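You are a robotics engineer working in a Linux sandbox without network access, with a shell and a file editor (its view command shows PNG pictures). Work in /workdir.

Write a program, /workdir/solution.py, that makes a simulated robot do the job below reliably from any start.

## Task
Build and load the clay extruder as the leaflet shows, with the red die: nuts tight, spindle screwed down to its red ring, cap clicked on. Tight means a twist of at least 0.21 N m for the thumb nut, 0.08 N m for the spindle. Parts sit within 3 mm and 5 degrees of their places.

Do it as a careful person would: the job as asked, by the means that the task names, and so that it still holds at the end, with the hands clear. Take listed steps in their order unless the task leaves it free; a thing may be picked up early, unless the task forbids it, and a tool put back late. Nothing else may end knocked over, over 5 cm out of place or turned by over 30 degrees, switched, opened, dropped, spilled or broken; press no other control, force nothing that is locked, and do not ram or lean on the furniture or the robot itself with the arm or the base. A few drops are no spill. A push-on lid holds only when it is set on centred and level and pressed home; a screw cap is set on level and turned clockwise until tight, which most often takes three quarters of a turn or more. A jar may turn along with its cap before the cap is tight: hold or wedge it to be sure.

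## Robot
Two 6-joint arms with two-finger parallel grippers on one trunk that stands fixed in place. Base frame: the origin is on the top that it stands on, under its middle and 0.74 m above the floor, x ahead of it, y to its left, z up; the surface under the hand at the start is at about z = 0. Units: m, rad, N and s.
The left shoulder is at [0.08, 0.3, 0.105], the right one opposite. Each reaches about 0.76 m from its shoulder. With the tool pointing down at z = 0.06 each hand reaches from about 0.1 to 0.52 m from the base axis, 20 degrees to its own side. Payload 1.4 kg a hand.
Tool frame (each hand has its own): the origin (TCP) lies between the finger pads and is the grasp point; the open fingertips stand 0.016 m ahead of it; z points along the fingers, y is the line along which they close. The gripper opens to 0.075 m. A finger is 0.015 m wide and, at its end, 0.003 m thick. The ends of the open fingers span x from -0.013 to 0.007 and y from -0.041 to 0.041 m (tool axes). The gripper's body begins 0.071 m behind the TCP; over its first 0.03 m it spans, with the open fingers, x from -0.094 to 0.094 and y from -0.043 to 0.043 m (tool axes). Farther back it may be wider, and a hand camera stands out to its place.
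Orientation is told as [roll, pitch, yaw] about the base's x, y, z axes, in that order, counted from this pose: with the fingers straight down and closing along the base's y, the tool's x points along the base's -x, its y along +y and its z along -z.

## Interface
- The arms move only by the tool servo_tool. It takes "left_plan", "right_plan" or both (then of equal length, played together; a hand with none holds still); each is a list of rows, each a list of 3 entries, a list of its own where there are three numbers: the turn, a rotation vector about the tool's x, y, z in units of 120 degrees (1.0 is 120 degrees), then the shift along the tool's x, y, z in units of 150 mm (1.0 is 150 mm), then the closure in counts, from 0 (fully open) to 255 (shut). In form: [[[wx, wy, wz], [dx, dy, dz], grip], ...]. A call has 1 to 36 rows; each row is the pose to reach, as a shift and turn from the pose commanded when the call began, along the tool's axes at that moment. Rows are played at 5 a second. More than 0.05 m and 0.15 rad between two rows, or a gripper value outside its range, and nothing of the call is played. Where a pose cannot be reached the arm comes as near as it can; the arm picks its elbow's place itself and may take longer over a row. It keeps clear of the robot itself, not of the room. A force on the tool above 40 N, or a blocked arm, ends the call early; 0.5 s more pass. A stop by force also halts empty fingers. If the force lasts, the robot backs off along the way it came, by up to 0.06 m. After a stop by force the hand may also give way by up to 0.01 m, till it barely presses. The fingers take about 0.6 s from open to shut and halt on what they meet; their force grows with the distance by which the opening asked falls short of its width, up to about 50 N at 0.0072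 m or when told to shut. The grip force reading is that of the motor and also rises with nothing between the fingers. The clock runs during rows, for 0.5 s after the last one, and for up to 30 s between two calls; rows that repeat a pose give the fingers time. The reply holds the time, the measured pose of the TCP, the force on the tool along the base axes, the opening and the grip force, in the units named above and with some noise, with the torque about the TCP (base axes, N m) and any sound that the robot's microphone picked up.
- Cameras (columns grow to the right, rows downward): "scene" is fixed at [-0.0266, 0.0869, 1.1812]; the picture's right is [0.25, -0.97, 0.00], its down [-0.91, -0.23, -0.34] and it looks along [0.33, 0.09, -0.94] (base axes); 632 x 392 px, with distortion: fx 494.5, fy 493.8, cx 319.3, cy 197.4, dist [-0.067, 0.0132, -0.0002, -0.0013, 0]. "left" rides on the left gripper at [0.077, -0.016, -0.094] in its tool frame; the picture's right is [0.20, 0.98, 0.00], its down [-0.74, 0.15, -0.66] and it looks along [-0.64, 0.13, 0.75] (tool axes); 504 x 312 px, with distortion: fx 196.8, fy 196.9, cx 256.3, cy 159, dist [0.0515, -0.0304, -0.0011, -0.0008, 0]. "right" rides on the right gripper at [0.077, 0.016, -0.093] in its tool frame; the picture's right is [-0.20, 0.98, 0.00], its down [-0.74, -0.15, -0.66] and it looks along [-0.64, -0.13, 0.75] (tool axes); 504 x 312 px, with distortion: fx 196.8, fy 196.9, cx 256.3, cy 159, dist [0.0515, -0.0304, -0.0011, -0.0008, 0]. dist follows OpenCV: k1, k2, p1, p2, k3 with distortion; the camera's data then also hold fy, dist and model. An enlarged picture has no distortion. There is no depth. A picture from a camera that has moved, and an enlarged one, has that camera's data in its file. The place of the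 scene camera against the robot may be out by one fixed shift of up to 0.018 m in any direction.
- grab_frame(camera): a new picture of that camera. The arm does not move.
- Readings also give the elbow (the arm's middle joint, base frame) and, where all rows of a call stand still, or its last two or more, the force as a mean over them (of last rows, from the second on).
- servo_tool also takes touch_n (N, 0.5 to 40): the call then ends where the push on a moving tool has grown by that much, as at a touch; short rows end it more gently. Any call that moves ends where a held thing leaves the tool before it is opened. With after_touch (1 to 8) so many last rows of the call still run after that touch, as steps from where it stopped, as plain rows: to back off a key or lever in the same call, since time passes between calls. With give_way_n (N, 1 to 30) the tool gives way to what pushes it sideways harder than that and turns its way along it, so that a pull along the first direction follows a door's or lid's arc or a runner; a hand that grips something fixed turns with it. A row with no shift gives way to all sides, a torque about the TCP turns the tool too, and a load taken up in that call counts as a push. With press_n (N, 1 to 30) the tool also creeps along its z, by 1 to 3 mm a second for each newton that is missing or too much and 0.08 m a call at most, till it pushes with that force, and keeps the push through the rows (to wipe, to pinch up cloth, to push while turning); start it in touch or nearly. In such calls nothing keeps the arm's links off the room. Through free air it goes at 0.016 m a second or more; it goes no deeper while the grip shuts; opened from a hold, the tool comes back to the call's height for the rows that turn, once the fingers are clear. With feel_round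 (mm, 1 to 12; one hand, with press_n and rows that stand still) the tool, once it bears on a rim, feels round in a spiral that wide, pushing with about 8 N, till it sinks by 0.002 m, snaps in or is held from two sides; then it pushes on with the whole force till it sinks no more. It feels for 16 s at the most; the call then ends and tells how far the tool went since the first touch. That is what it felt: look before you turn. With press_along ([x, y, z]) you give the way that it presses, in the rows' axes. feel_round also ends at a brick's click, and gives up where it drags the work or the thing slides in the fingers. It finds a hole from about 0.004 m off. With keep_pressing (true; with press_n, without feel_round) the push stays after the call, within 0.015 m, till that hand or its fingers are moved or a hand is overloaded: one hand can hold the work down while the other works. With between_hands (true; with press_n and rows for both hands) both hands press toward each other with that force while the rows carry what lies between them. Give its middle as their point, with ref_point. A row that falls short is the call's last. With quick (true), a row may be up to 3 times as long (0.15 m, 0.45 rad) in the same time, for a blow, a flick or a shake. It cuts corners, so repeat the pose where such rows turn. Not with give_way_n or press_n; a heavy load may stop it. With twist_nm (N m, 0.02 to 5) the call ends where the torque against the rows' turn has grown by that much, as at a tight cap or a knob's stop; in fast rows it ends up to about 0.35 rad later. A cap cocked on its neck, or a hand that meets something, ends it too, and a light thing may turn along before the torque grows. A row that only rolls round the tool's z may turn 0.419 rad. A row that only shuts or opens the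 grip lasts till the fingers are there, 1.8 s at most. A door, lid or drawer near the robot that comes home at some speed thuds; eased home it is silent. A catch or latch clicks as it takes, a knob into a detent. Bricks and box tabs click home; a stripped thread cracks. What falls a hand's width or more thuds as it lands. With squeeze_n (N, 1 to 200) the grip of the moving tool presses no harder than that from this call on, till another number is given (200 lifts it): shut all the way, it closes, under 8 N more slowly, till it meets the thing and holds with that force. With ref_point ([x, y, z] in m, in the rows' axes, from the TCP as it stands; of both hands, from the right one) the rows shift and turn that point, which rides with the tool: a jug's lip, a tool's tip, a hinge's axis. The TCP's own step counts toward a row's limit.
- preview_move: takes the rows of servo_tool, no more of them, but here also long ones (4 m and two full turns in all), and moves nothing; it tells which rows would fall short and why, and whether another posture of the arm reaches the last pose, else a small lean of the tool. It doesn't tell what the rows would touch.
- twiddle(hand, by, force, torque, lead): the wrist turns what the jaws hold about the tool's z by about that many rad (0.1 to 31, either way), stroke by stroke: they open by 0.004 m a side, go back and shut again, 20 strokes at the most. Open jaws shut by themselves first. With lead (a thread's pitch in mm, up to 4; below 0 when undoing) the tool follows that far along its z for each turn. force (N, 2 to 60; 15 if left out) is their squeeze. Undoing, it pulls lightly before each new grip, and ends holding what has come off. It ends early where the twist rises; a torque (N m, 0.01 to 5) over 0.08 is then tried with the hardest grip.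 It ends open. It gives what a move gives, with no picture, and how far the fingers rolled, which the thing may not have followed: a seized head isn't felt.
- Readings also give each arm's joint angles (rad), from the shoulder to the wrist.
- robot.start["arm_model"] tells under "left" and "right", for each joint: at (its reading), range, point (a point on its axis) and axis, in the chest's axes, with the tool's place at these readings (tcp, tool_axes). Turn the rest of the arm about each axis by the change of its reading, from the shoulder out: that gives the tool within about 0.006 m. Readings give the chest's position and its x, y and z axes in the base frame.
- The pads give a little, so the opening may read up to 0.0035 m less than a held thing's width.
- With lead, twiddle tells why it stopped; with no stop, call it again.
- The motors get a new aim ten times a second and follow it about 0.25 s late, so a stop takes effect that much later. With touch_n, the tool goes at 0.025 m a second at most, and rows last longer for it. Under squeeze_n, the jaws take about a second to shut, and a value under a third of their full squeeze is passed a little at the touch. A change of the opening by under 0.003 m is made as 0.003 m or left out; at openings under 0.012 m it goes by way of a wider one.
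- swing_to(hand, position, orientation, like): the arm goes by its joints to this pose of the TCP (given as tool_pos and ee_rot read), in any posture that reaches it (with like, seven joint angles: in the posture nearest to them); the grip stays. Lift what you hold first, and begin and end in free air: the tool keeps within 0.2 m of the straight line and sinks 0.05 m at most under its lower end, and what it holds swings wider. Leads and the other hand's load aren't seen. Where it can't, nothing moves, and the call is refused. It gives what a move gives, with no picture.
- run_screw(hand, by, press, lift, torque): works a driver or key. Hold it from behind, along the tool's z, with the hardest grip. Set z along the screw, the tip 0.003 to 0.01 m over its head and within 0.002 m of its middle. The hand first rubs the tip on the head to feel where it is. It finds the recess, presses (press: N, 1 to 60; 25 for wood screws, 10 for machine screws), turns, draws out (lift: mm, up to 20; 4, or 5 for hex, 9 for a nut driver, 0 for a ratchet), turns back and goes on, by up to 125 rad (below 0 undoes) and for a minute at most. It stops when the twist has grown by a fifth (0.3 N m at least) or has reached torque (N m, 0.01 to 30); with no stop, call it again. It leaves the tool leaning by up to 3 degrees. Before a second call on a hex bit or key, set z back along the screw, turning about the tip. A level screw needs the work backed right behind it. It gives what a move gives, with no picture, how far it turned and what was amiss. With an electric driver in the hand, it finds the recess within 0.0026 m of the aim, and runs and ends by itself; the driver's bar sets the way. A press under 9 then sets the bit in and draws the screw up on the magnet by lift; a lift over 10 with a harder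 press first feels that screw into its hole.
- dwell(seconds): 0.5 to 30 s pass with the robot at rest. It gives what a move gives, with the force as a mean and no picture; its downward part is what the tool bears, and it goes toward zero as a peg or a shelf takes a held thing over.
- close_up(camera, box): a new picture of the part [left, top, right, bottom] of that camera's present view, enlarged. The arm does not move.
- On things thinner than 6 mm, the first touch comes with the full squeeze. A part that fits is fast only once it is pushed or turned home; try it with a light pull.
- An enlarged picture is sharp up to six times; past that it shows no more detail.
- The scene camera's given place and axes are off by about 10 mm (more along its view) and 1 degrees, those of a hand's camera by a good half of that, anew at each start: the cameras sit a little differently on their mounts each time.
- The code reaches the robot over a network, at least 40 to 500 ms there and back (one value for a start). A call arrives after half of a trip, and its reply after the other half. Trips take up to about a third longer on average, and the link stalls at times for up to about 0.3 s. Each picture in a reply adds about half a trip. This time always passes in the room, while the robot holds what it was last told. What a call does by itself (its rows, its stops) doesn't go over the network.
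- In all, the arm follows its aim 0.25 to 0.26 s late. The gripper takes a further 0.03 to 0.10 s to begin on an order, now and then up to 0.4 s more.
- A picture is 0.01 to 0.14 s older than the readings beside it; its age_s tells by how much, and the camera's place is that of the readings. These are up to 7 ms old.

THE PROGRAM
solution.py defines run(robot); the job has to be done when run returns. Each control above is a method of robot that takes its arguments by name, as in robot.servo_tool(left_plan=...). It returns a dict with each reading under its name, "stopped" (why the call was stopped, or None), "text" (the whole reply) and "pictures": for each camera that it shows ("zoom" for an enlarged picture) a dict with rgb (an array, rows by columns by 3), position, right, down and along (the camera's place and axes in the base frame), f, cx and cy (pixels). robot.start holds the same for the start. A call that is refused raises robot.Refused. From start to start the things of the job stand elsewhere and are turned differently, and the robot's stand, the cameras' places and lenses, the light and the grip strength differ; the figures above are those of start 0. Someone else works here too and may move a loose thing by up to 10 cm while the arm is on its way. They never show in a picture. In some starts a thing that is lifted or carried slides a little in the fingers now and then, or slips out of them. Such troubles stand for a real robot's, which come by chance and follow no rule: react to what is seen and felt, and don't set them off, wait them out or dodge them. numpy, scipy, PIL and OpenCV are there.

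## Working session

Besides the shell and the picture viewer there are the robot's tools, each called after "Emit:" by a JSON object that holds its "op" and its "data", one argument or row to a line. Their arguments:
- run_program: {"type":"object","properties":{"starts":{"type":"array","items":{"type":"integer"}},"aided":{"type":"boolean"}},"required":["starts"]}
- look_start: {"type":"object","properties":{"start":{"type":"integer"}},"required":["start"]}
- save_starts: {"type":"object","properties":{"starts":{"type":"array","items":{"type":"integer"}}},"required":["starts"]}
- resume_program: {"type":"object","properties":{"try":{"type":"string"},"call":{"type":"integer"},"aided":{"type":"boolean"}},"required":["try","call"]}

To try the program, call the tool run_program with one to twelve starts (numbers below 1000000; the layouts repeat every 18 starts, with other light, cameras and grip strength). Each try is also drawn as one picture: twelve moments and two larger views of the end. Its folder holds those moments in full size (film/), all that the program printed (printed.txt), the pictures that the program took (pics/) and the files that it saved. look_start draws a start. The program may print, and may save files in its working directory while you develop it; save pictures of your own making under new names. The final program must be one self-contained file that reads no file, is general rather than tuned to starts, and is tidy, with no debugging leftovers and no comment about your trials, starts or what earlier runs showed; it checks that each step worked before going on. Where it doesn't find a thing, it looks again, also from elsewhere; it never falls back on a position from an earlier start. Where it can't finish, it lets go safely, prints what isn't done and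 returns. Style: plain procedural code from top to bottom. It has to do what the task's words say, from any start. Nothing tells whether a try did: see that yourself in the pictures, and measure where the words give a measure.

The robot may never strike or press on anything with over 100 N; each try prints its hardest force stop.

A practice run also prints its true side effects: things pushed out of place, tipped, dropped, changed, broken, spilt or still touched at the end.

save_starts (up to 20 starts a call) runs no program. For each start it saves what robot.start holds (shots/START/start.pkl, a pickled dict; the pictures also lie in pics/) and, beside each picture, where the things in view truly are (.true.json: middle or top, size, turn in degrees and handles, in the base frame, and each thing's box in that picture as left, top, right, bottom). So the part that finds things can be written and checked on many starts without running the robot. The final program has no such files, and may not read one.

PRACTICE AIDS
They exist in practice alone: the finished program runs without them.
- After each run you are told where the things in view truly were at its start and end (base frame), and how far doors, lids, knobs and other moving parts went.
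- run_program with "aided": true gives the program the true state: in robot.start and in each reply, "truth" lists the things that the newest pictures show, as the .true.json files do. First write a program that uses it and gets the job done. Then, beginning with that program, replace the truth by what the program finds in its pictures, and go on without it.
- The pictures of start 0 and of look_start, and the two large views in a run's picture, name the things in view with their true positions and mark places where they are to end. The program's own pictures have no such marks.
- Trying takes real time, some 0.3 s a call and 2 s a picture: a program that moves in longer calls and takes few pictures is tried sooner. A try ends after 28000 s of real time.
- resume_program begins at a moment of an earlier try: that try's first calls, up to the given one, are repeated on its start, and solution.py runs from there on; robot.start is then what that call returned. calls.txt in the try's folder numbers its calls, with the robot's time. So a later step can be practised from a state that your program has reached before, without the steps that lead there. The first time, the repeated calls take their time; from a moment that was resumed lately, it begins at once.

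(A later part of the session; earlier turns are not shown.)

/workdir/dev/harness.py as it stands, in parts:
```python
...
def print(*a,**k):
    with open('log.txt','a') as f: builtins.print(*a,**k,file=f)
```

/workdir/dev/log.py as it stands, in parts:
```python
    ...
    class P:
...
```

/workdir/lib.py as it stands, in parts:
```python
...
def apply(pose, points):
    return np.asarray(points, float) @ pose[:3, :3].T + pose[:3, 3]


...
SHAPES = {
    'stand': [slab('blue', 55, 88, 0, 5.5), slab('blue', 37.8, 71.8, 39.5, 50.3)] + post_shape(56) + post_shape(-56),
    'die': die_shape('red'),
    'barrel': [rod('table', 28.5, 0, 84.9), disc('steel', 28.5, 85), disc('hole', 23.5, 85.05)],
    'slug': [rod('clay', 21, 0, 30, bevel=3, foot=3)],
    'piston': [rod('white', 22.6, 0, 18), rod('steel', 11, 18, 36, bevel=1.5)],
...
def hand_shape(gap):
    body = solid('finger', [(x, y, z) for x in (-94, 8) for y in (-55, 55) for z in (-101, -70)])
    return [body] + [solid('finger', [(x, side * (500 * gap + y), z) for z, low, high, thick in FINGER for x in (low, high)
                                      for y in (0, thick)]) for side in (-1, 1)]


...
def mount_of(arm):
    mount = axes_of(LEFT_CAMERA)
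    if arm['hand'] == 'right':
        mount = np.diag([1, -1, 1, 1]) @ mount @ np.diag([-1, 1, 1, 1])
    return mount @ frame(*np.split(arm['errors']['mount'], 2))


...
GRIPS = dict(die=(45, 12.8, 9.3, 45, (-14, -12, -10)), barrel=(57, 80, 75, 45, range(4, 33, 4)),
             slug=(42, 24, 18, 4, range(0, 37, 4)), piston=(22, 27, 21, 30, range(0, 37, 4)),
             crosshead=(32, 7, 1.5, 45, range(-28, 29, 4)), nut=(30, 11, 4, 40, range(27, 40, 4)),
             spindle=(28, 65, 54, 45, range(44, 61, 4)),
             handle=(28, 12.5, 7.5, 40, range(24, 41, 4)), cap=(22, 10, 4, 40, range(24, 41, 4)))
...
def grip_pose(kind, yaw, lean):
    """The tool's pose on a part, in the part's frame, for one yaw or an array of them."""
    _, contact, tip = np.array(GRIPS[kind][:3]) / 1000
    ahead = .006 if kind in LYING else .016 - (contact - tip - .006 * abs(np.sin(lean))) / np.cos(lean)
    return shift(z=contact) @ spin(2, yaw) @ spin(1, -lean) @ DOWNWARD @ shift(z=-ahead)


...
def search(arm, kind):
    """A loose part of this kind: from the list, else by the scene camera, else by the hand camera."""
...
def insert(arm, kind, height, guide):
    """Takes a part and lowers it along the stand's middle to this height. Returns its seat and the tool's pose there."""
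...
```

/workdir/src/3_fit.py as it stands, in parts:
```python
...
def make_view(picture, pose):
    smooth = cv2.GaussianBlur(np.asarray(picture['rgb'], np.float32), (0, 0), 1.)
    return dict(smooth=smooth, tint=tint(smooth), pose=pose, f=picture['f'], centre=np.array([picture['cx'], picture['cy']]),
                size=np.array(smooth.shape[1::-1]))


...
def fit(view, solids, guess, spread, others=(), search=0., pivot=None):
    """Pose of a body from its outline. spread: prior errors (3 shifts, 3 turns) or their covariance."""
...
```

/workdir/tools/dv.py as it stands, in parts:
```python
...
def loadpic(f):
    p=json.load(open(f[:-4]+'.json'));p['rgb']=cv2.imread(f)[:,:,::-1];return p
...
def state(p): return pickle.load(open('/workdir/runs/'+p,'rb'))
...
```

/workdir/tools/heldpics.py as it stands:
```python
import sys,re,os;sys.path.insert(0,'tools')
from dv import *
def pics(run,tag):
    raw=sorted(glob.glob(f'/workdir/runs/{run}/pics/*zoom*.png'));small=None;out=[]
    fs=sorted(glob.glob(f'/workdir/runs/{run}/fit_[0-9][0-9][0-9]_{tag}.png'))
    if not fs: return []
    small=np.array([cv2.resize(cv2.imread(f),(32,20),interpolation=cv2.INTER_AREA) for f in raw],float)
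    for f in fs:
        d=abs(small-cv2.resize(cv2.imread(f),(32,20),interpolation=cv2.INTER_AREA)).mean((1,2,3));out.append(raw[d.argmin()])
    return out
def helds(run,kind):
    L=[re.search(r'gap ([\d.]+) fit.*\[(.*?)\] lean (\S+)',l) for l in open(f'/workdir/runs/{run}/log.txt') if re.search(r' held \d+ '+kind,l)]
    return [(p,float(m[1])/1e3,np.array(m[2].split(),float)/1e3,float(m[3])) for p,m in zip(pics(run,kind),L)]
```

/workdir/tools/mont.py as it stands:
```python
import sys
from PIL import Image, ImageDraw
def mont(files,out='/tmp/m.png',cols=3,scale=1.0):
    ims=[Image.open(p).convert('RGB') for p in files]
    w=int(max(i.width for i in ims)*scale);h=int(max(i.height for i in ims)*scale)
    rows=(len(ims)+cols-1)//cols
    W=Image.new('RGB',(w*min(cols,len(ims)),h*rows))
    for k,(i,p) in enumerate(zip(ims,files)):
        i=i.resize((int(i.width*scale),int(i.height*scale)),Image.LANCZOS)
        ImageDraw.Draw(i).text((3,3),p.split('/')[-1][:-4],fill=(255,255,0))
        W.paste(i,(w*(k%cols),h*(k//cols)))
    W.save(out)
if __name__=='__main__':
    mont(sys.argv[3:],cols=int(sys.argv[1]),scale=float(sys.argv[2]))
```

View /tmp/m.png

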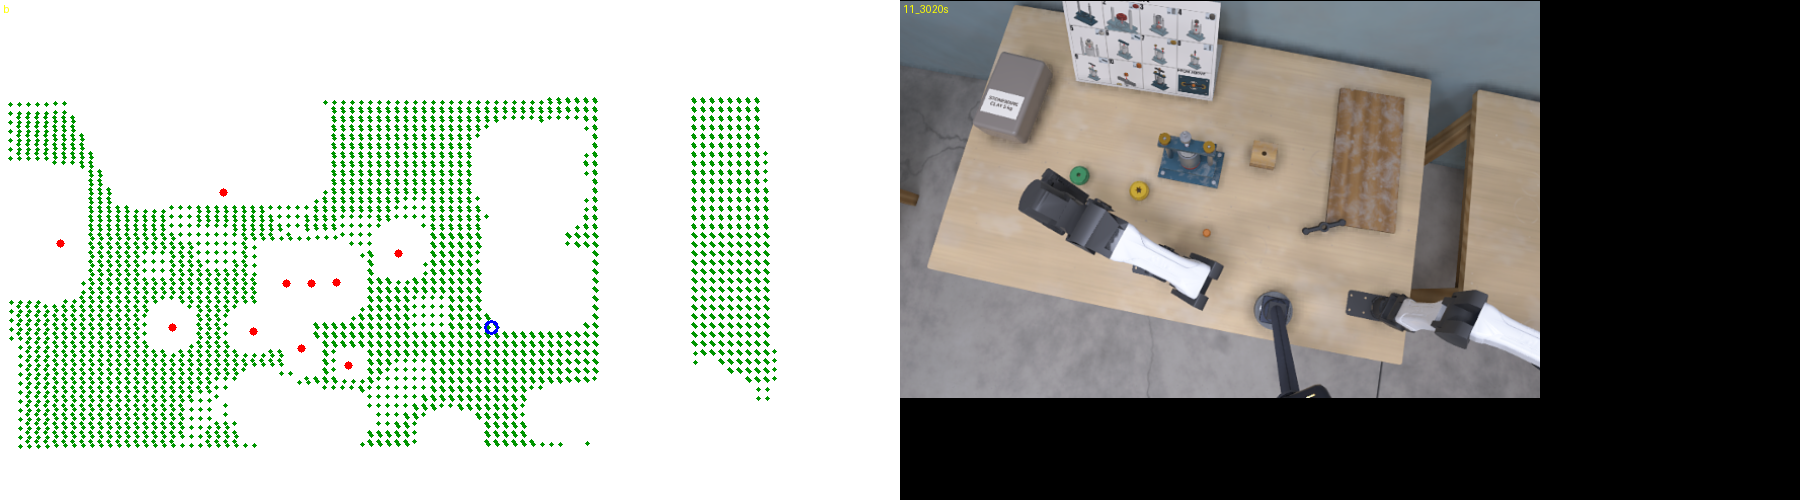

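```bash
cd /workdir && cat > /tmp/a.py <<'E'
import sys;sys.path.insert(0,'tools')
from heldpics import *
for run in ('045_start1','045_start6'):
  arm=state(run+'/state_07.pkl');print(run)
  for kind in ('die','barrel','slug','piston','crosshead','nut','handle'):
    for p,gap,c,lean in helds(run,kind)[-3:]:
        view=make_view(loadpic(p),mount_of(arm));shape=SHAPES[kind];guess=inverse(grip_pose(kind,0,np.radians(round(lean/2)*2)));others=[(hand_shape(gap),np.eye(4))];pivot=apply(guess,[0,0,GRIPS[kind][1]/1e3]);o=''
        for l1,l2 in ((0,0),(0,.6),(.6,.6)):
            spread=[.003,.001,.003,.015,.08,.015]
            f=fit(dict(view,lenient=l1),shape,guess,spread,others,search=.006,pivot=pivot);f=fit(dict(view,lenient=l2),shape,f['pose'],spread,others,pivot=pivot);P=f['pose']
            o+=' | %.2f %.1f %s'%(f['score'],np.degrees(np.arctan2(-P[0,2],-P[2,2])),(apply(inverse(guess)@P,[0,0,0])*1e3).round(1))
        print(kind,round(lean/2)*2,o)
E
python3 /tmp/a.py
```

```text
045_start1
die -12  | 0.94 -12.9 [ 0.9  0.4 -0. ] | 0.94 -12.8 [0.9 0.4 0. ] | 0.94 -12.8 [0.9 0.4 0. ]
die -12  | 0.90 -12.3 [0.8 0.4 0.2] | 0.91 -12.4 [0.8 0.4 0.2] | 0.91 -12.3 [0.8 0.4 0.2]
die -12  | 0.93 -11.9 [0.7 0.5 0.5] | 0.93 -11.9 [0.7 0.5 0.5] | 0.93 -11.9 [0.7 0.5 0.5]
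barrel 28  | 0.62 27.7 [ 2.9 -1.6  1.1] | 0.95 27.8 [ 2.3 -0.5  1.4] | 0.95 27.8 [ 2.2 -0.4  1.5]
barrel 30  | 0.71 29.7 [ 2.1 -0.2  1. ] | 0.84 29.9 [ 1.7 -0.   0.9] | 0.84 29.9 [1.7 0.  0.9]
barrel 30  | 0.70 29.6 [ 2.3 -0.2  0.9] | 0.84 29.9 [ 1.7 -0.   0.9] | 0.83 29.9 [ 1.7 -0.   0.9]
slug 2  | 0.47 0.7 [ 0.7 -0.2 -3.8] | 0.81 2.2 [-1.6  0.4 -1.6] | 0.82 2.6 [-1.8  0.3 -1.4]
slug 6  | 0.26 4.9 [-0.3  0.3 -1.3] | 0.92 6.7 [-1.4  0.4 -0.6] | 0.92 6.6 [-1.3  0.4 -0.6]
slug 8  | 0.20 2.9 [ 1.6  0.3 -1.6] | 0.92 6.9 [-0.6  0.4 -0.5] | 0.91 6.8 [-0.6  0.4 -0.5]
piston 8  | 0.94 7.9 [-0.4  0.3 -0.3] | 0.96 7.8 [-0.3  0.3 -0.3] | 0.96 7.8 [-0.3  0.3 -0.3]
piston 10  | 0.31 10.6 [-0.8  0.4 -0.1] | 0.91 8.8 [ 0.5  0.3 -0.4] | 0.91 8.5 [ 0.5  0.3 -0.3]
piston 10  | 0.30 11.2 [-0.9  0.4  0. ] | 0.92 9.1 [ 0.5  0.4 -0.4] | 0.92 8.6 [ 0.5  0.4 -0.3]
crosshead 8  | 0.75 7.9 [ 0.5  0.1 -0.5] | 0.97 8.0 [ 0.5  0.1 -0.5] | 0.98 8.0 [ 0.5  0.1 -0.5]
crosshead 8  | 0.73 8.1 [ 0.6  0.  -0.6] | 0.97 8.4 [ 0.4  0.2 -0.2] | 0.97 8.4 [ 0.4  0.2 -0.2]
crosshead 8  | 0.74 8.1 [ 0.5  0.1 -0.5] | 0.99 8.4 [ 0.4  0.2 -0.2] | 0.99 8.4 [ 0.4  0.2 -0.2]
nut 28  | 0.89 28.0 [-0.9  0.3  0.5] | 0.95 28.0 [-0.9  0.2  0.6] | 0.96 28.0 [-0.9  0.2  0.6]
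nut 28  | 0.87 27.9 [-0.8  0.3  0.5] | 0.95 28.0 [-1.   0.3  0.6] | 0.95 28.0 [-1.   0.3  0.6]
nut 28  | 0.89 27.8 [-0.7  0.2  0.4] | 0.94 28.0 [-0.9  0.2  0.5] | 0.93 28.0 [-0.9  0.2  0.5]
handle 36  | 1.00 35.7 [0.1 0.2 1.1] | 1.00 35.7 [0.1 0.2 1.1] | 1.00 35.7 [0.1 0.2 1.1]
handle 36  | 0.56 35.7 [0.2 0.3 1.1] | 0.95 35.7 [0.  0.2 1.1] | 0.96 35.7 [0.  0.3 1.1]
handle 36  | 0.55 35.7 [0.3 0.2 1. ] | 0.98 35.7 [0.1 0.3 1.1] | 0.98 35.7 [0.1 0.3 1.1]
045_start6
die -12  | 0.97 -11.3 [ 0.4  1.8 -0.4] | 0.98 -11.2 [ 0.4  1.8 -0.4] | 0.98 -11.3 [ 0.4  1.8 -0.4]
die -12  | 0.94 -11.5 [ 0.5  1.8 -0.5] | 0.97 -11.4 [ 0.5  1.8 -0.5] | 0.97 -11.4 [ 0.5  1.8 -0.5]
die -12  | 0.98 -11.0 [ 0.3  1.7 -0.1] | 0.99 -11.0 [ 0.3  1.7 -0.1] | 0.99 -11.0 [ 0.3  1.7 -0.1]
barrel 28  | 0.62 27.8 [ 0.9 -0.2  0.7] | 0.91 27.7 [1.5 0.8 0.6] | 0.91 27.6 [1.8 1.  0.5]
barrel 28  | 0.62 28.1 [ 0.1 -0.3  1. ] | 0.78 27.9 [0.8 0.6 0.7] | 0.81 27.7 [1.4 1.2 0.6]
barrel 28  | 0.63 29.4 [-0.7  2.1 -0.2] | 0.80 29.4 [-0.8  1.9 -0.2] | 0.80 29.4 [-0.8  1.8 -0.2]
slug 12  | 0.44 11.7 [-2.1  2.   1.2] | 0.77 10.4 [-2.8  2.   1.7] | 0.76 10.2 [-2.7  2.1  1.7]
slug 12  | 0.29 11.1 [-2.5  2.   1.4] | 0.95 11.3 [-3.2  1.9  1.9] | 0.95 11.2 [-3.2  1.9  1.9]
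slug 12  | 0.17 8.5 [-1.4  2.1  1.1] | 0.95 10.5 [-3.1  2.   1.9] | 0.96 10.5 [-3.2  2.   1.9]
piston 12  | 0.86 12.8 [-0.8  2.1 -0.1] | 0.88 12.7 [-0.8  2.1 -0.1] | 0.88 12.7 [-0.8  2.1 -0.1]
piston 14  | 0.33 14.0 [-1.3  1.9  0.5] | 0.91 13.0 [-0.1  2.   0.1] | 0.93 12.9 [-0.   2.1  0.1]
piston 14  | 0.26 13.1 [-1.1  1.9  0.5] | 0.92 13.4 [-0.2  2.   0.2] | 0.91 13.4 [-0.2  2.   0.1]
crosshead 0  | 0.81 -0.3 [-0.2  1.6  1.1] | 0.94 -0.3 [-0.2  1.6  1.1] | 0.94 -0.3 [-0.2  1.6  1.1]
crosshead 0  | 0.68 -0.3 [-0.   1.7  1. ] | 0.93 -0.6 [-0.1  1.7  0.8] | 0.93 -0.6 [-0.1  1.8  0.8]
crosshead 0  | 0.70 -0.3 [-0.1  1.7  1.1] | 0.93 -0.6 [-0.2  1.7  0.8] | 0.92 -0.6 [-0.2  1.7  0.8]
nut 28  | 0.73 27.1 [-1.2  1.6  0.1] | 0.79 27.4 [-1.6  1.7  0.3] | 0.80 27.4 [-1.6  1.7  0.3]
nut 28  | 0.69 27.1 [-1.2  1.5  0.1] | 0.74 27.1 [-1.2  1.5  0.2] | 0.75 27.2 [-1.4  1.5  0.2]
nut 26  | 0.76 26.8 [-1.1  1.6 -0.1] | 0.80 26.9 [-1.2  1.6 -0.1] | 0.79 26.9 [-1.2  1.6 -0.1]
handle 40  | 0.78 40.1 [3.4 1.9 0.9] | 0.95 40.1 [3.3 1.9 1. ] | 0.76 36.8 [3.8 2.3 4. ]
handle 40  | 0.35 41.6 [1.6 2.2 1.3] | 0.90 40.3 [2.7 1.9 1.1] | 0.90 40.3 [2.7 1.9 1.1]
handle 40  | 0.37 40.5 [1.9 2.3 1.4] | 0.89 40.3 [2.7 2.  1.1] | 0.91 40.3 [2.8 2.  1.1]
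```

```bash
cd /workdir && cat > /tmp/a.py <<'E'
import glob,re,collections
D=collections.defaultdict(list)
for f in sorted(glob.glob('/workdir/runs/04[25]_*/log.txt')):
    for l in open(f):
        m=re.search(r'# (\w+)',l)
        if m: step=m[1]
        if l.startswith('  lower'):
            v=re.findall(r'\[(.*?)\]',l)[-2].split();D[step].append('%s/%d'%(v[2],l.count('>')))
for k,v in D.items(): print(k,' '.join(v))
E
python3 /tmp/a.py; grep -h "lower" runs/045_start{3,5}/log.txt | awk 'length>150' | cut -c1-600
```

```text
seat_die 0.2/1 0.2/1 0.5/1 -0.1/1 0.2/1 0.2/1 0.2/1 0./1 -0.2/1
seat_barrel -1.9/2 -1.7/2 -0.8/2 -1.7/2 -1.8/2 -1.6/2 -1.9/2 -1.8/2 -1.4/2
load_slug -0.8/3 0.9/3 -1.9/3 -2.6/3 1.7/3 -3.4/3 -4.1/3 -0.8/3 -1./3 -0.2/3 -2.4/3 -2.5/3 -1.4/3 -1.8/3 -1.2/3 -0.6/3 -1.5/3
seat_piston 0.4/3 -0.2/3 -0.1/3 -0.6/3 -0.4/3 0.2/3 0.5/3 -0.5/3
seat_crosshead -5.2/2 -2.3/2 -4./2 -3.8/2 -3.5/3 -3.2/2 -2.9/2 -3.8/2
fasten_nut -0.8/2 -1.3/11 -1.9/10 -0.7/19 -1.3/10 -1.8/2 -1.1/2 -1.6/19 -2.7/19 -1.3/2 -2.5/19
fasten_spindle -0.4/1 -1.2/1 -0.1/1 -1.8/1 1.9/19 -1.7/1
seat_handle -0.2/4 -1.2/4 36.1/0 35./0
  lower [ 0.3 -0.3 10.3] >5 [ 0.2 -0.2  7. ] >-2 [-0.3  0.   6.8] >-4 [-0.1  0.1  6.8] >11 [-0.5 -1.7 11.9] >5 [-1.1 -1.9  7. ] >-2 [-1.5 -1.9  6.8] >-4 [-1.6 -1.6  6.6] >11 [1.1 1.5 9.9] >5 [0.3 1.1 7. ] >-2 [0.2 1.1 6.8] >-4 [0.1 1.4 6.7] >11 [-0.8 -1.2  7.2] >5 [-0.5 -1.   7. ] >-2 [-0.6 -0.7  6.7] >-4 [-0.6 -0.6  6.6] >11 [-0.8  1.  10.4] >5 [-2.   0.5  6.9] >-2 [-2.2  0.6  6.6] >-4 [-0.1  2.7 -1.6 -0.   0.7 -0.1] [-0.2 -0.2 -0.2]
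  lower [-0.2 -0.4 10.7] >5 [-0.5 -0.3  6.1] >-2 [-0.8 -0.4  5.8] >-4 [-1.   0.3  5.7] >11 [-1.  -0.3 11.4] >5 [-1.8 -0.5  6. ] >-2 [-2.2 -0.7  5.7] >-4 [-2.  -0.5  5.7] >11 [ 0.1  0.3 11.6] >5 [-0.7  0.8  5.8] >-2 [-1.1  0.6  5.6] >-4 [-0.9  0.7  5.5] >11 [ 1.2 -0.2 10.8] >5 [-0.2 -0.1  6. ] >-2 [-0.6  0.3  5.8] >-4 [-0.6  0.5  5.6] >11 [-1.5  0.1 10.7] >5 [-2.2  0.2  6. ] >-2 [-2.5  0.2  5.7] >-4 [ 0.5  1.7 -2.7  0.   0.3 -0.1] [-0.5  0.4 -0.3]
```

```bash
cd /workdir && cat > /tmp/a.py <<'E'
import glob,re,collections
for f in sorted(glob.glob('/workdir/runs/04[25]_*/log.txt')):
    for l in open(f):
        m=re.search(r'# (\w+)',l)
        if m: step=m[1]
        if l.startswith('  held'): h=l.split('fit')[1].split('side')[0]
        if l.startswith('  guide'): g=l[8:].strip()
        if l.startswith('  lower') and step in('fasten_nut','fasten_spindle','seat_handle'):
            v=re.findall(r'\[(.*?)\]',l)[-2].split();print(f[14:24],step[-7:],h,g,'->',v[:3],l.count('>11')+l.count('>8'))
E
python3 /tmp/a.py; python3 tools/mont.py 3 1 $(ls runs/045_start5/fit*nut.png | grep -v in_ | sed -n '3p;6p') $(ls runs/045_start5/fit*guide.png | sed -n '7,8p') $(ls runs/045_start1/fit*guide.png | sed -n '7,8p')
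```

```text
042_start1 ten_nut  0.78/104 [-0.1  0.8 11. ] lean 28.2  crosshead [-2.3 -1.  -2.5] 0.89/209 -> ['0.5', '1.2', '-0.8'] 0
042_start3 ten_nut  0.85/108 [ 2.4  0.1 11.8] lean 27.9  crosshead [-0.7 -0.7 -0.6] 0.87/194 -> ['1.1', '2.2', '-1.3'] 2
042_start3 ten_nut  0.91/90 [-1.4 -0.  12.6] lean 27.1  crosshead [-0.2 -0.2 -0.2] 0.81/79 -> ['1.5', '1.4', '-1.9'] 2
042_start3 spindle  0.24/39 [-1.3  0.1  3.5] lean 60.6  crosshead [-0.5 -0.4 -0.6] 0.71/49 -> ['0.6', '0.6', '-0.4'] 0
045_start1 ten_nut  0.94/104 [-0.4  0.1 11.3] lean 27.0  crosshead [ 1.2 -0.1 -1.9] 0.88/218 -> ['-0.1', '2.3', '-0.7'] 4
045_start1 ten_nut  0.89/119 [ 0.5  0.2 10.5] lean 27.9  crosshead [ 0.8 -0.9 -0.5] 0.72/49 -> ['0.3', '2.', '-1.3'] 2
045_start1 spindle  0.30/49 [0.4 0.  3.6] lean 60.2  crosshead [ 2.  -0.2 -0.3] 0.68/41 -> ['-0.7', '-0.2', '-1.2'] 0
045_start1 _handle  0.70/98 [-0.7  0.2 13.4] lean 35.7  crosshead [ 0.5 -0.6 -0.2] 1.00/53 -> ['0.2', '0.1', '-0.2'] 0
045_start3 ten_nut  0.89/118 [-0.1  0.4 10.7] lean 27.8  crosshead [0.5 1.  0.1] 0.79/143 -> ['1.3', '0.3', '-1.8'] 0
045_start3 ten_nut  0.90/117 [ 0.1  0.4 15.6] lean 24.4  crosshead [ 0.4  0.7 -0.5] 0.74/73 -> ['0.7', '0.7', '-1.1'] 0
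045_start3 spindle  0.26/43 [-2.7  0.3  4.4] lean 60.0  crosshead [ 0.9 -0.2  0. ] 0.67/45 -> ['0.1', '1.5', '-0.1'] 0
045_start5 ten_nut  0.92/116 [ 1.6 -1.2  9.7] lean 27.3  crosshead [ 1.6 -0.9 -2.7] 0.79/184 -> ['-0.1', '2.7', '-1.6'] 4
045_start5 ten_nut  0.79/116 [ 0.1 -1.3 11.6] lean 27.7  crosshead [ 1.5 -0.8 -0.9] 0.81/59 -> ['0.5', '1.7', '-2.7'] 4
045_start5 spindle  0.28/43 [-1.3 -1.3  6.7] lean 55.9  crosshead [ 1.8 -0.2  0. ] 0.69/44 -> ['0.7', '2.', '-1.8'] 0
045_start5 _handle  0.68/104 [ 1.5 -1.1 12.5] lean 35.7  crosshead [ 2.1 -1.4 -0.8] 0.97/59 -> ['0.7', '0.2', '-1.2'] 0
045_start6 ten_nut  0.90/128 [-1.   2.1 11.4] lean 27.5  crosshead [-0.3  1.3 -0.3] 0.76/183 -> ['0.8', '1.2', '-1.3'] 0
045_start6 ten_nut  0.75/111 [ 0.9  1.8 10.8] lean 26.8  crosshead [-0.5  1.4 -0.1] 0.84/77 -> ['1.7', '0.1', '-2.5'] 4
045_start6 spindle  0.28/48 [-0.   1.8  7.1] lean 48.4  crosshead [-0.2  0.3 -0.1] 0.75/58 -> ['-3.5', '0.2', '1.9'] 6
045_start6 spindle  0.29/47 [0.7 1.9 8.3] lean 44.8  crosshead [ 0.2 -0.  -0.3] 0.72/57 -> ['1.2', '2.3', '-1.7'] 0
045_start6 _handle  0.58/97 [ 0.9  2.2 10.8] lean 39.9  crosshead [0.9 0.2 0.2] 1.00/43 -> ['-1.2', '0.2', '36.1'] 0
045_start6 _handle  0.49/80 [-2.4  2.3 14.7] lean 40.5  crosshead [0.7 0.1 0.1] 0.94/49 -> ['-2.2', '-1.5', '35.'] 0
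```

View /tmp/m.png

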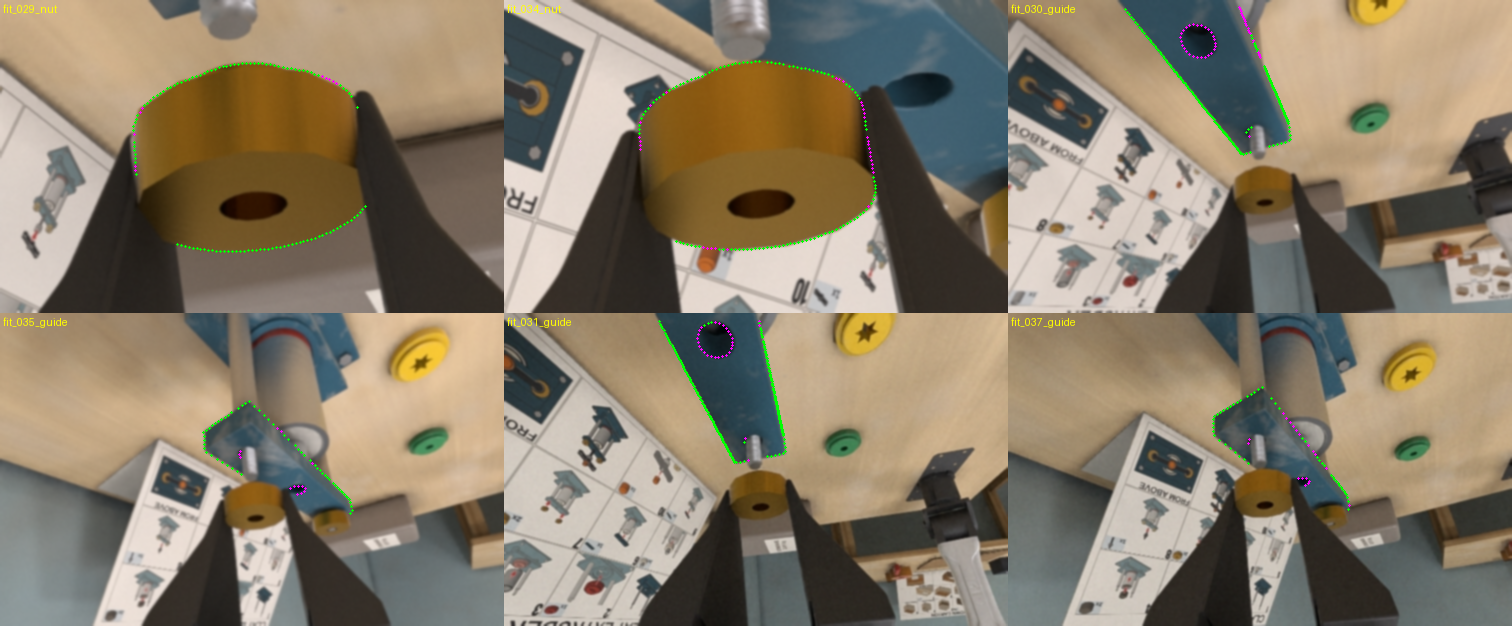

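```bash
cd /workdir; wc -l src/*; cat src/1_geometry.py src/2_shapes.py src/3_fit.py
```

```text
   63 src/1_geometry.py
   84 src/2_shapes.py
  154 src/3_fit.py
  116 src/4_arm.py
  122 src/5_motion.py
  209 src/6_find.py
  177 src/7_route.py
  102 src/8_calibrate.py
  109 src/9_grasp.py
  232 src/A_handle.py
   74 src/B_screw.py
  231 src/C_job.py
 1673 total
"""Builds and loads the clay extruder.

The scene camera finds the parts and the hand camera calibrates the working arm on the stand. Each part is then
measured by its outline, picked, measured again in the hand, set in its place by sight and touch, and checked.
Poses are 4 x 4 matrices in metres; the shapes of things are given in millimetres.
"""
import cv2
import numpy as np
from numpy.linalg import inv as inverse, norm
from scipy.ndimage import gaussian_filter1d
from scipy.optimize import least_squares
from scipy.sparse.csgraph import dijkstra
from scipy.spatial import ConvexHull
from scipy.spatial.transform import Rotation


class Setback(Exception):
    """A step did not work; the text says what was seen or felt."""


# ---------------------------------------------------------------- poses

def shift(x=0., y=0., z=0.):
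    pose = np.eye(4)
    pose[:3, 3] = x, y, z
    return pose


def spin(axis, angle):
    """Turns about the x, y or z axis (0, 1, 2) for one angle or an array of them."""
    pose = np.zeros(np.shape(angle) + (4, 4)) + np.eye(4)
    i, j = (axis + 1) % 3, (axis + 2) % 3
    pose[..., i, i] = pose[..., j, j] = np.cos(angle)
    pose[..., j, i] = np.sin(angle)
    pose[..., i, j] = -np.sin(angle)
    return pose


def frame(position=(0, 0, 0), turn=(0, 0, 0)):
    pose = shift(*position)
    pose[:3, :3] = Rotation.from_rotvec(turn).as_matrix()
    return pose


def rotvec(pose):
    return Rotation.from_matrix(pose[..., :3, :3].reshape(-1, 3, 3)).as_rotvec().reshape(pose.shape[:-2] + (3,))


def apply(pose, points):
    return np.asarray(points, float) @ pose[:3, :3].T + pose[:3, 3]


def nudged(pose, change, pivot):
    """The pose shifted by change[:3] and turned by change[3:] about the pivot."""
    return frame(pivot + change[:3], change[3:]) @ shift(*-pivot) @ pose


def heading(pose):
    return np.arctan2(pose[1, 0], pose[0, 0])


def wrapped(angle, period=2 * np.pi):
    return (angle + period / 2) % period - period / 2
# ---------------------------------------------------------------- shapes

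COLOURS = dict(table=(190, 165, 125), red=(182, 74, 58), steel=(150, 146, 140), mirror=(140, 126, 106),
               clay=(125, 116, 104), white=(200, 193, 175), blue=(60, 90, 101), black=(60, 60, 58),
               brass=(150, 112, 33), orange=(215, 125, 55), hole=(70, 60, 48), finger=(50, 48, 45),
               green=(55, 140, 80), yellow=(215, 180, 50), wood=(175, 135, 85))


def solid(colour, points, radius=0.):
    """A convex solid. For clearances it counts as its bounding box with corners of that radius."""
    points = np.array(points, float) / 1000
    hull, low, high = ConvexHull(points), points.min(0), points.max(0)
    return dict(colour=colour, points=points[hull.vertices], planes=np.unique(hull.equations.round(6), axis=0),
                middle=(low + high) / 2, half=(high - low) / 2, radius=radius / 1000)


def lathe(colour, profile, x=0, y=0, sides=36, phase=0):
    """Solid of revolution from (radius, height) pairs."""
    angles = np.arange(sides) * 2 * np.pi / sides + phase
    return solid(colour, [(x + r * np.cos(a), y + r * np.sin(a), z) for r, z in profile for a in angles], max(profile)[0])


def rod(colour, radius, low, high, x=0, y=0, bevel=0, foot=0):
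    return lathe(colour, [(radius - foot, low), (radius, low + foot), (radius, high - bevel), (radius - bevel, high)], x, y)


def disc(colour, radius, height, x=0, y=0, sides=36, phase=0):
    return lathe(colour, [(radius, height - .1), (radius, height + .05)], x, y, sides, phase)


def slab(colour, half_x, half_y, low, high, bevel=0):
    return solid(colour, [(i * (half_x - cut), j * (half_y - cut), z) for i in (-1, 1) for j in (-1, 1)
                          for cut, z in ((0, low), (0, high - bevel), (bevel, high))])


def die_shape(colour):
    return [rod(colour, 28, 0, 10, bevel=1), rod(colour, 22.5, 10, 16, bevel=1.5)]


def post_shape(y):
    return [rod('blue', 11, 5.5, 39.5, 0, y), rod('mirror', 7.5, 50.3, 166.7, 0, y), disc('steel', 7.5, 166.7, 0, y),
            rod('steel', 4, 166.7, 196.7, 0, y, bevel=1.3)] + [disc('steel', 6.6, 11.7, x, y * 1.332, 6, np.pi / 6) for x in (-42, 42)]


POST = .056
SHAPES = {
    'stand': [slab('blue', 55, 88, 0, 5.5), slab('blue', 37.8, 71.8, 39.5, 50.3)] + post_shape(56) + post_shape(-56),
    'die': die_shape('red'),
    'barrel': [rod('table', 28.5, 0, 84.9), disc('steel', 28.5, 85), disc('hole', 23.5, 85.05)],
    'slug': [rod('clay', 21, 0, 30, bevel=3, foot=3)],
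    'piston': [rod('white', 22.6, 0, 18), rod('steel', 11, 18, 36, bevel=1.5)],
    'crosshead': [slab('blue', 73, 16, 0, 14, bevel=1), disc('hole', 6.2, 14)] + [disc('hole', 4.7, 14, x) for x in (-56, 56)],
    'nut': [rod('brass', 14.8, 4.5, 16), rod('brass', 8.5, 0, 4.5)],
    'spindle': [rod('steel', 6, 18, 58), rod('steel', 6, -1, 14, foot=1.5), rod('red', 6.1, 14, 18), rod('steel', 14, 58, 72),
                rod('steel', 6, 72, 91), rod('steel', 4, 91, 101, bevel=1)],
    'handle': [rod('black', 14, 0, 18), slab('black', 52, 5.8, 2.3, 16)] + [rod('black', 9.9, 0, 18, x, 0, 2, 2) for x in (-52, 52)],
    'cap': [rod('orange', 11, 0, 17, bevel=2.5)],
    'green die': die_shape('green'),
    'yellow die': die_shape('yellow'),
    'block': [slab('wood', 35, 35, 0, 34), disc('hole', 6.5, 34)],
    'bag': [slab('clay', 70, 120, 0, 85, bevel=10)],
    'leaflet': [slab('white', 4, 215, 0, 325)]}
FINGER = [(16, -6, 6, 2.5), (-11, -28, 6, 7), (-50, -60, 5, 25), (-70, -90, 5, 25)]  # z, x from, x to, thickness
LYING = {'spindle': shift(z=.0125) @ spin(1, np.radians(82)) @ shift(z=-.0505)}
SYMMETRY = {'stand': np.pi, 'crosshead': np.pi, 'handle': np.pi, 'spindle': 2 * np.pi, 'block': np.pi / 2, 'bag': np.pi}


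def corners(shape):
    return np.vstack([part['points'] for part in shape])


def middle_of(thing):
    points = corners(SHAPES[thing['kind']])
    return apply(thing['pose'], (points.min(0) + points.max(0)) / 2)


def height_of(kind):
    return corners(SHAPES[kind])[:, 2].max()


def hand_shape(gap):
    body = solid('finger', [(x, y, z) for x in (-94, 8) for y in (-55, 55) for z in (-101, -70)])
    return [body] + [solid('finger', [(x, side * (500 * gap + y), z) for z, low, high, thick in FINGER for x in (low, high)
                                      for y in (0, thick)]) for side in (-1, 1)]
# ---------------------------------------------------------------- fitting outlines to pictures

def tint(rgb):
    """Two chroma channels and a weak lightness channel; their differences do not depend on the light."""
    return np.log(np.asarray(rgb, np.float32) + 10) @ np.array([[1, 0, .1], [-1, -1, .1], [0, 1, .1]], np.float32)


TINTS = {name: tint(rgb) for name, rgb in COLOURS.items()}


def axes_of(picture):
    pose = shift(*picture['position'])
    pose[:3, :3] = Rotation.from_matrix(np.array([picture[axis] for axis in ('right', 'down', 'along')]).T).as_matrix()
    return pose


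def make_view(picture, pose):
    smooth = cv2.GaussianBlur(np.asarray(picture['rgb'], np.float32), (0, 0), 1.)
    return dict(smooth=smooth, tint=tint(smooth), pose=pose, f=picture['f'], centre=np.array([picture['cx'], picture['cy']]),
                size=np.array(smooth.shape[1::-1]))


def pixels(view, points):
    local = apply(inverse(view['pose']), points)
    return view['centre'] + view['f'] * local[..., :2] / np.maximum(local[..., 2:], 1e-3)


def rays(view, pixel):
    flat = (np.asarray(pixel, float) - view['centre']) / view['f']
    return np.concatenate([flat, np.ones_like(flat[..., :1])], -1) @ view['pose'][:3, :3].T


def first_hit(view, pixel, bodies):
    """Depth and colour name of what the bodies (solids, pose) show at these pixels."""
    depth = np.full(len(pixel), np.inf)
    colour = np.full(len(pixel), 'table', dtype=object)
    way = rays(view, pixel)
    for solids, pose in bodies:
        eye, local = apply(inverse(pose), view['pose'][:3, 3]), way @ pose[:3, :3]
        for part in solids:
            slope = local @ part['planes'][:, :3].T
            reach = -(part['planes'] @ np.append(eye, 1)) / np.where(slope == 0, 1e-12, slope)
            enter = np.where(slope < 0, reach, 0).max(1)
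            hit = (enter < np.where(slope >= 0, reach, np.inf).min(1)) & (enter < depth)
            depth[hit], colour[hit] = enter[hit], part['colour']
    return depth, colour


def outline(view, solids, pose, others, spacing=4):
    """Visible outline points of a body, their normals in the picture and the step of tint across them."""
    points, normals, own = [], [], []
    for part in solids:
        if apply(inverse(view['pose']) @ pose, part['points'])[:, 2].min() < .01:
            continue
        flat = pixels(view, apply(pose, part['points']))
        loop = cv2.convexHull(flat.astype(np.float32), returnPoints=False)[:, 0]
        sides = flat[np.roll(loop, -1)] - flat[loop]
        ends = np.cumsum(norm(sides, axis=1))
        at = np.arange(spacing / 2, ends[-1], spacing)
        i = np.searchsorted(ends, at)
        length = norm(sides[i], axis=1)
        share = ((ends[i] - at) / length)[:, None]
        points.append(share * part['points'][loop[i]] + (1 - share) * part['points'][np.roll(loop, -1)[i]])
        normals.append(sides[i][:, ::-1] * [1, -1] / length[:, None])
        own += [part['colour']] * len(i)
    if not own:
        return np.zeros((0, 3)), np.zeros((0, 2)), np.zeros((0, 3))
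    points, normals, own = np.vstack(points), np.vstack(normals), np.array(own, dtype=object)
    flat = pixels(view, apply(pose, points))
    keep = ((flat > 6) & (flat < view['size'] - 7)).all(1)
    points, normals, own, flat = points[keep], normals[keep], own[keep], flat[keep]
    bodies = [(solids, pose)] + list(others)
    depth, inner = first_hit(view, flat - .3 * normals, bodies)
    _, outer = first_hit(view, flat + .3 * normals, bodies)
    _, deeper = first_hit(view, flat - 3 * normals, bodies)
    _, farther = first_hit(view, flat + 3 * normals, bodies)
    step = np.array([TINTS[a] - TINTS[b] for a, b in zip(inner, outer)]).reshape(-1, 3)
    keep = (inner == own) & (inner == deeper) & (outer == farther) & (norm(step, axis=1) > .13)
    keep &= depth > apply(inverse(view['pose']) @ pose, points)[:, 2] - .006
    return points[keep], normals[keep], step[keep]


def sample(image, pixel):
    pixel = pixel.astype(np.float32)
    return cv2.remap(image, pixel[..., 0], pixel[..., 1], cv2.INTER_LINEAR, borderMode=cv2.BORDER_REPLICATE)


def likeness(view, seen, step):
    """How well the seen steps of tint match the expected ones, 0 to 1. A lenient view gives some credit to any edge."""
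    size = norm(step, axis=-1)
    along = (seen * step).sum(-1) / size
    across = np.sqrt(np.maximum((seen ** 2).sum(-1) - along ** 2, 0))
    return np.clip((along - .6 * across) / (.6 * size), view.get('lenient', 0) * np.minimum(norm(seen, axis=-1) / .15, 1), 1)


def best_shift(view, flat, normals, step, reach):
    """The shift in the picture that lays an outline best on the edges there."""
    pick = slice(None, None, max(1, len(flat) // 120))
    flat, normals, step = flat[pick], normals[pick], step[pick]
    axis = np.linspace(-reach, reach, 2 * int(min(reach / 2, 25)) + 1)
    shifts = np.stack(np.meshgrid(axis, axis), -1).reshape(-1, 1, 2)
    gap = max(3, 1.2 * (axis[1] - axis[0]))
    seen = sample(view['tint'], flat - gap * normals + shifts) - sample(view['tint'], flat + gap * normals + shifts)
    score = likeness(view, seen, step).mean(1) - .03 * (shifts[:, 0] ** 2).sum(1) / reach ** 2
    return shifts[score.argmax(), 0], score.max()


def edges_near(view, flat, normals, step, reach):
    """Offsets along the normals to the edges within reach, and their likeness to the expected edge."""
    offsets = np.arange(-reach - 4, reach + 5)
    line = flat[:, None] + offsets[:, None] * normals[:, None]
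    colours, tints = sample(view['smooth'], line), sample(view['tint'], line)
    slope = norm(colours[:, 2:] - colours[:, :-2], axis=-1)
    before, here, after = slope[:, 2:-4], slope[:, 3:-3], slope[:, 4:-2]
    peak = (here > before) & (here >= after) & (here > 3)
    fine = .5 * (before - after) / np.minimum(before - 2 * here + after, -1e-6)
    seen = (tints[:, :-8] + tints[:, 2:-6] - tints[:, 6:-2] - tints[:, 8:]) / 2
    return offsets[4:-4] + np.clip(fine, -.5, .5), likeness(view, seen, step[:, None]) * peak


def fit(view, solids, guess, spread, others=(), search=0., pivot=None):
    """Pose of a body from its outline. spread: prior errors (3 shifts, 3 turns) or their covariance."""
    pivot = apply(guess, corners(solids).mean(0)) if pivot is None else pivot
    prior = inverse(np.diag(np.square(spread)) if np.ndim(spread) == 1 else spread)
    change, found = np.zeros(6), dict(pose=guess, score=0., count=0, weight=prior)
    distance = apply(inverse(view['pose']), pivot)[2]
    stages = [(14, (8, 6, 4, 3)), (6, (3, 2, 1.5)), (4, (1.5, 1.2, 1.2))]
    for stage, (reach, widths) in enumerate(stages):
        pose = nudged(guess, change, pivot)
        points, normals, step = outline(view, solids, pose, others)
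        if len(points) < 12:
            return found
        flat = pixels(view, apply(pose, points))
        if stage == 0 and search:
            flat = flat + best_shift(view, flat, normals, step, max(6, search * view['f'] / abs(distance)))[0]
        offsets, match = edges_near(view, flat, normals, step, reach)
        rows = np.arange(len(points))
        now = np.zeros(len(points))
        for width in widths:
            vote = match * np.exp(-.5 * ((offsets - now[:, None]) / width) ** 2)
            best = vote.argmax(1)
            weight = vote[rows, best] * (match[rows, best] > .15) / (2.5 * width ** 2)
            for _ in range(2):
                moved = [pixels(view, apply(nudged(guess, change + d, pivot), points)) for d in np.eye(7, 6, -1) * 1e-5]
                along = ((np.array(moved) - flat) * normals).sum(-1)
                slope = (along[1:] - along[0]).T / 1e-5
                total = slope.T @ (weight[:, None] * slope) + prior
                update = np.linalg.solve(total, slope.T @ (weight * (offsets[rows, best] - along[0])) - prior @ change)
                change = change + update
                now = along[0] + slope @ update
    miss = offsets[rows, best] - now
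    good = (match[rows, best] > .25) & (abs(miss) < 1.5)
    return dict(pose=nudged(guess, change, pivot), score=good.mean(), count=good.sum(), weight=total, change=change,
                points=points, normals=normals, good=good, seen=flat + offsets[rows, best][:, None] * normals, miss=miss)
```

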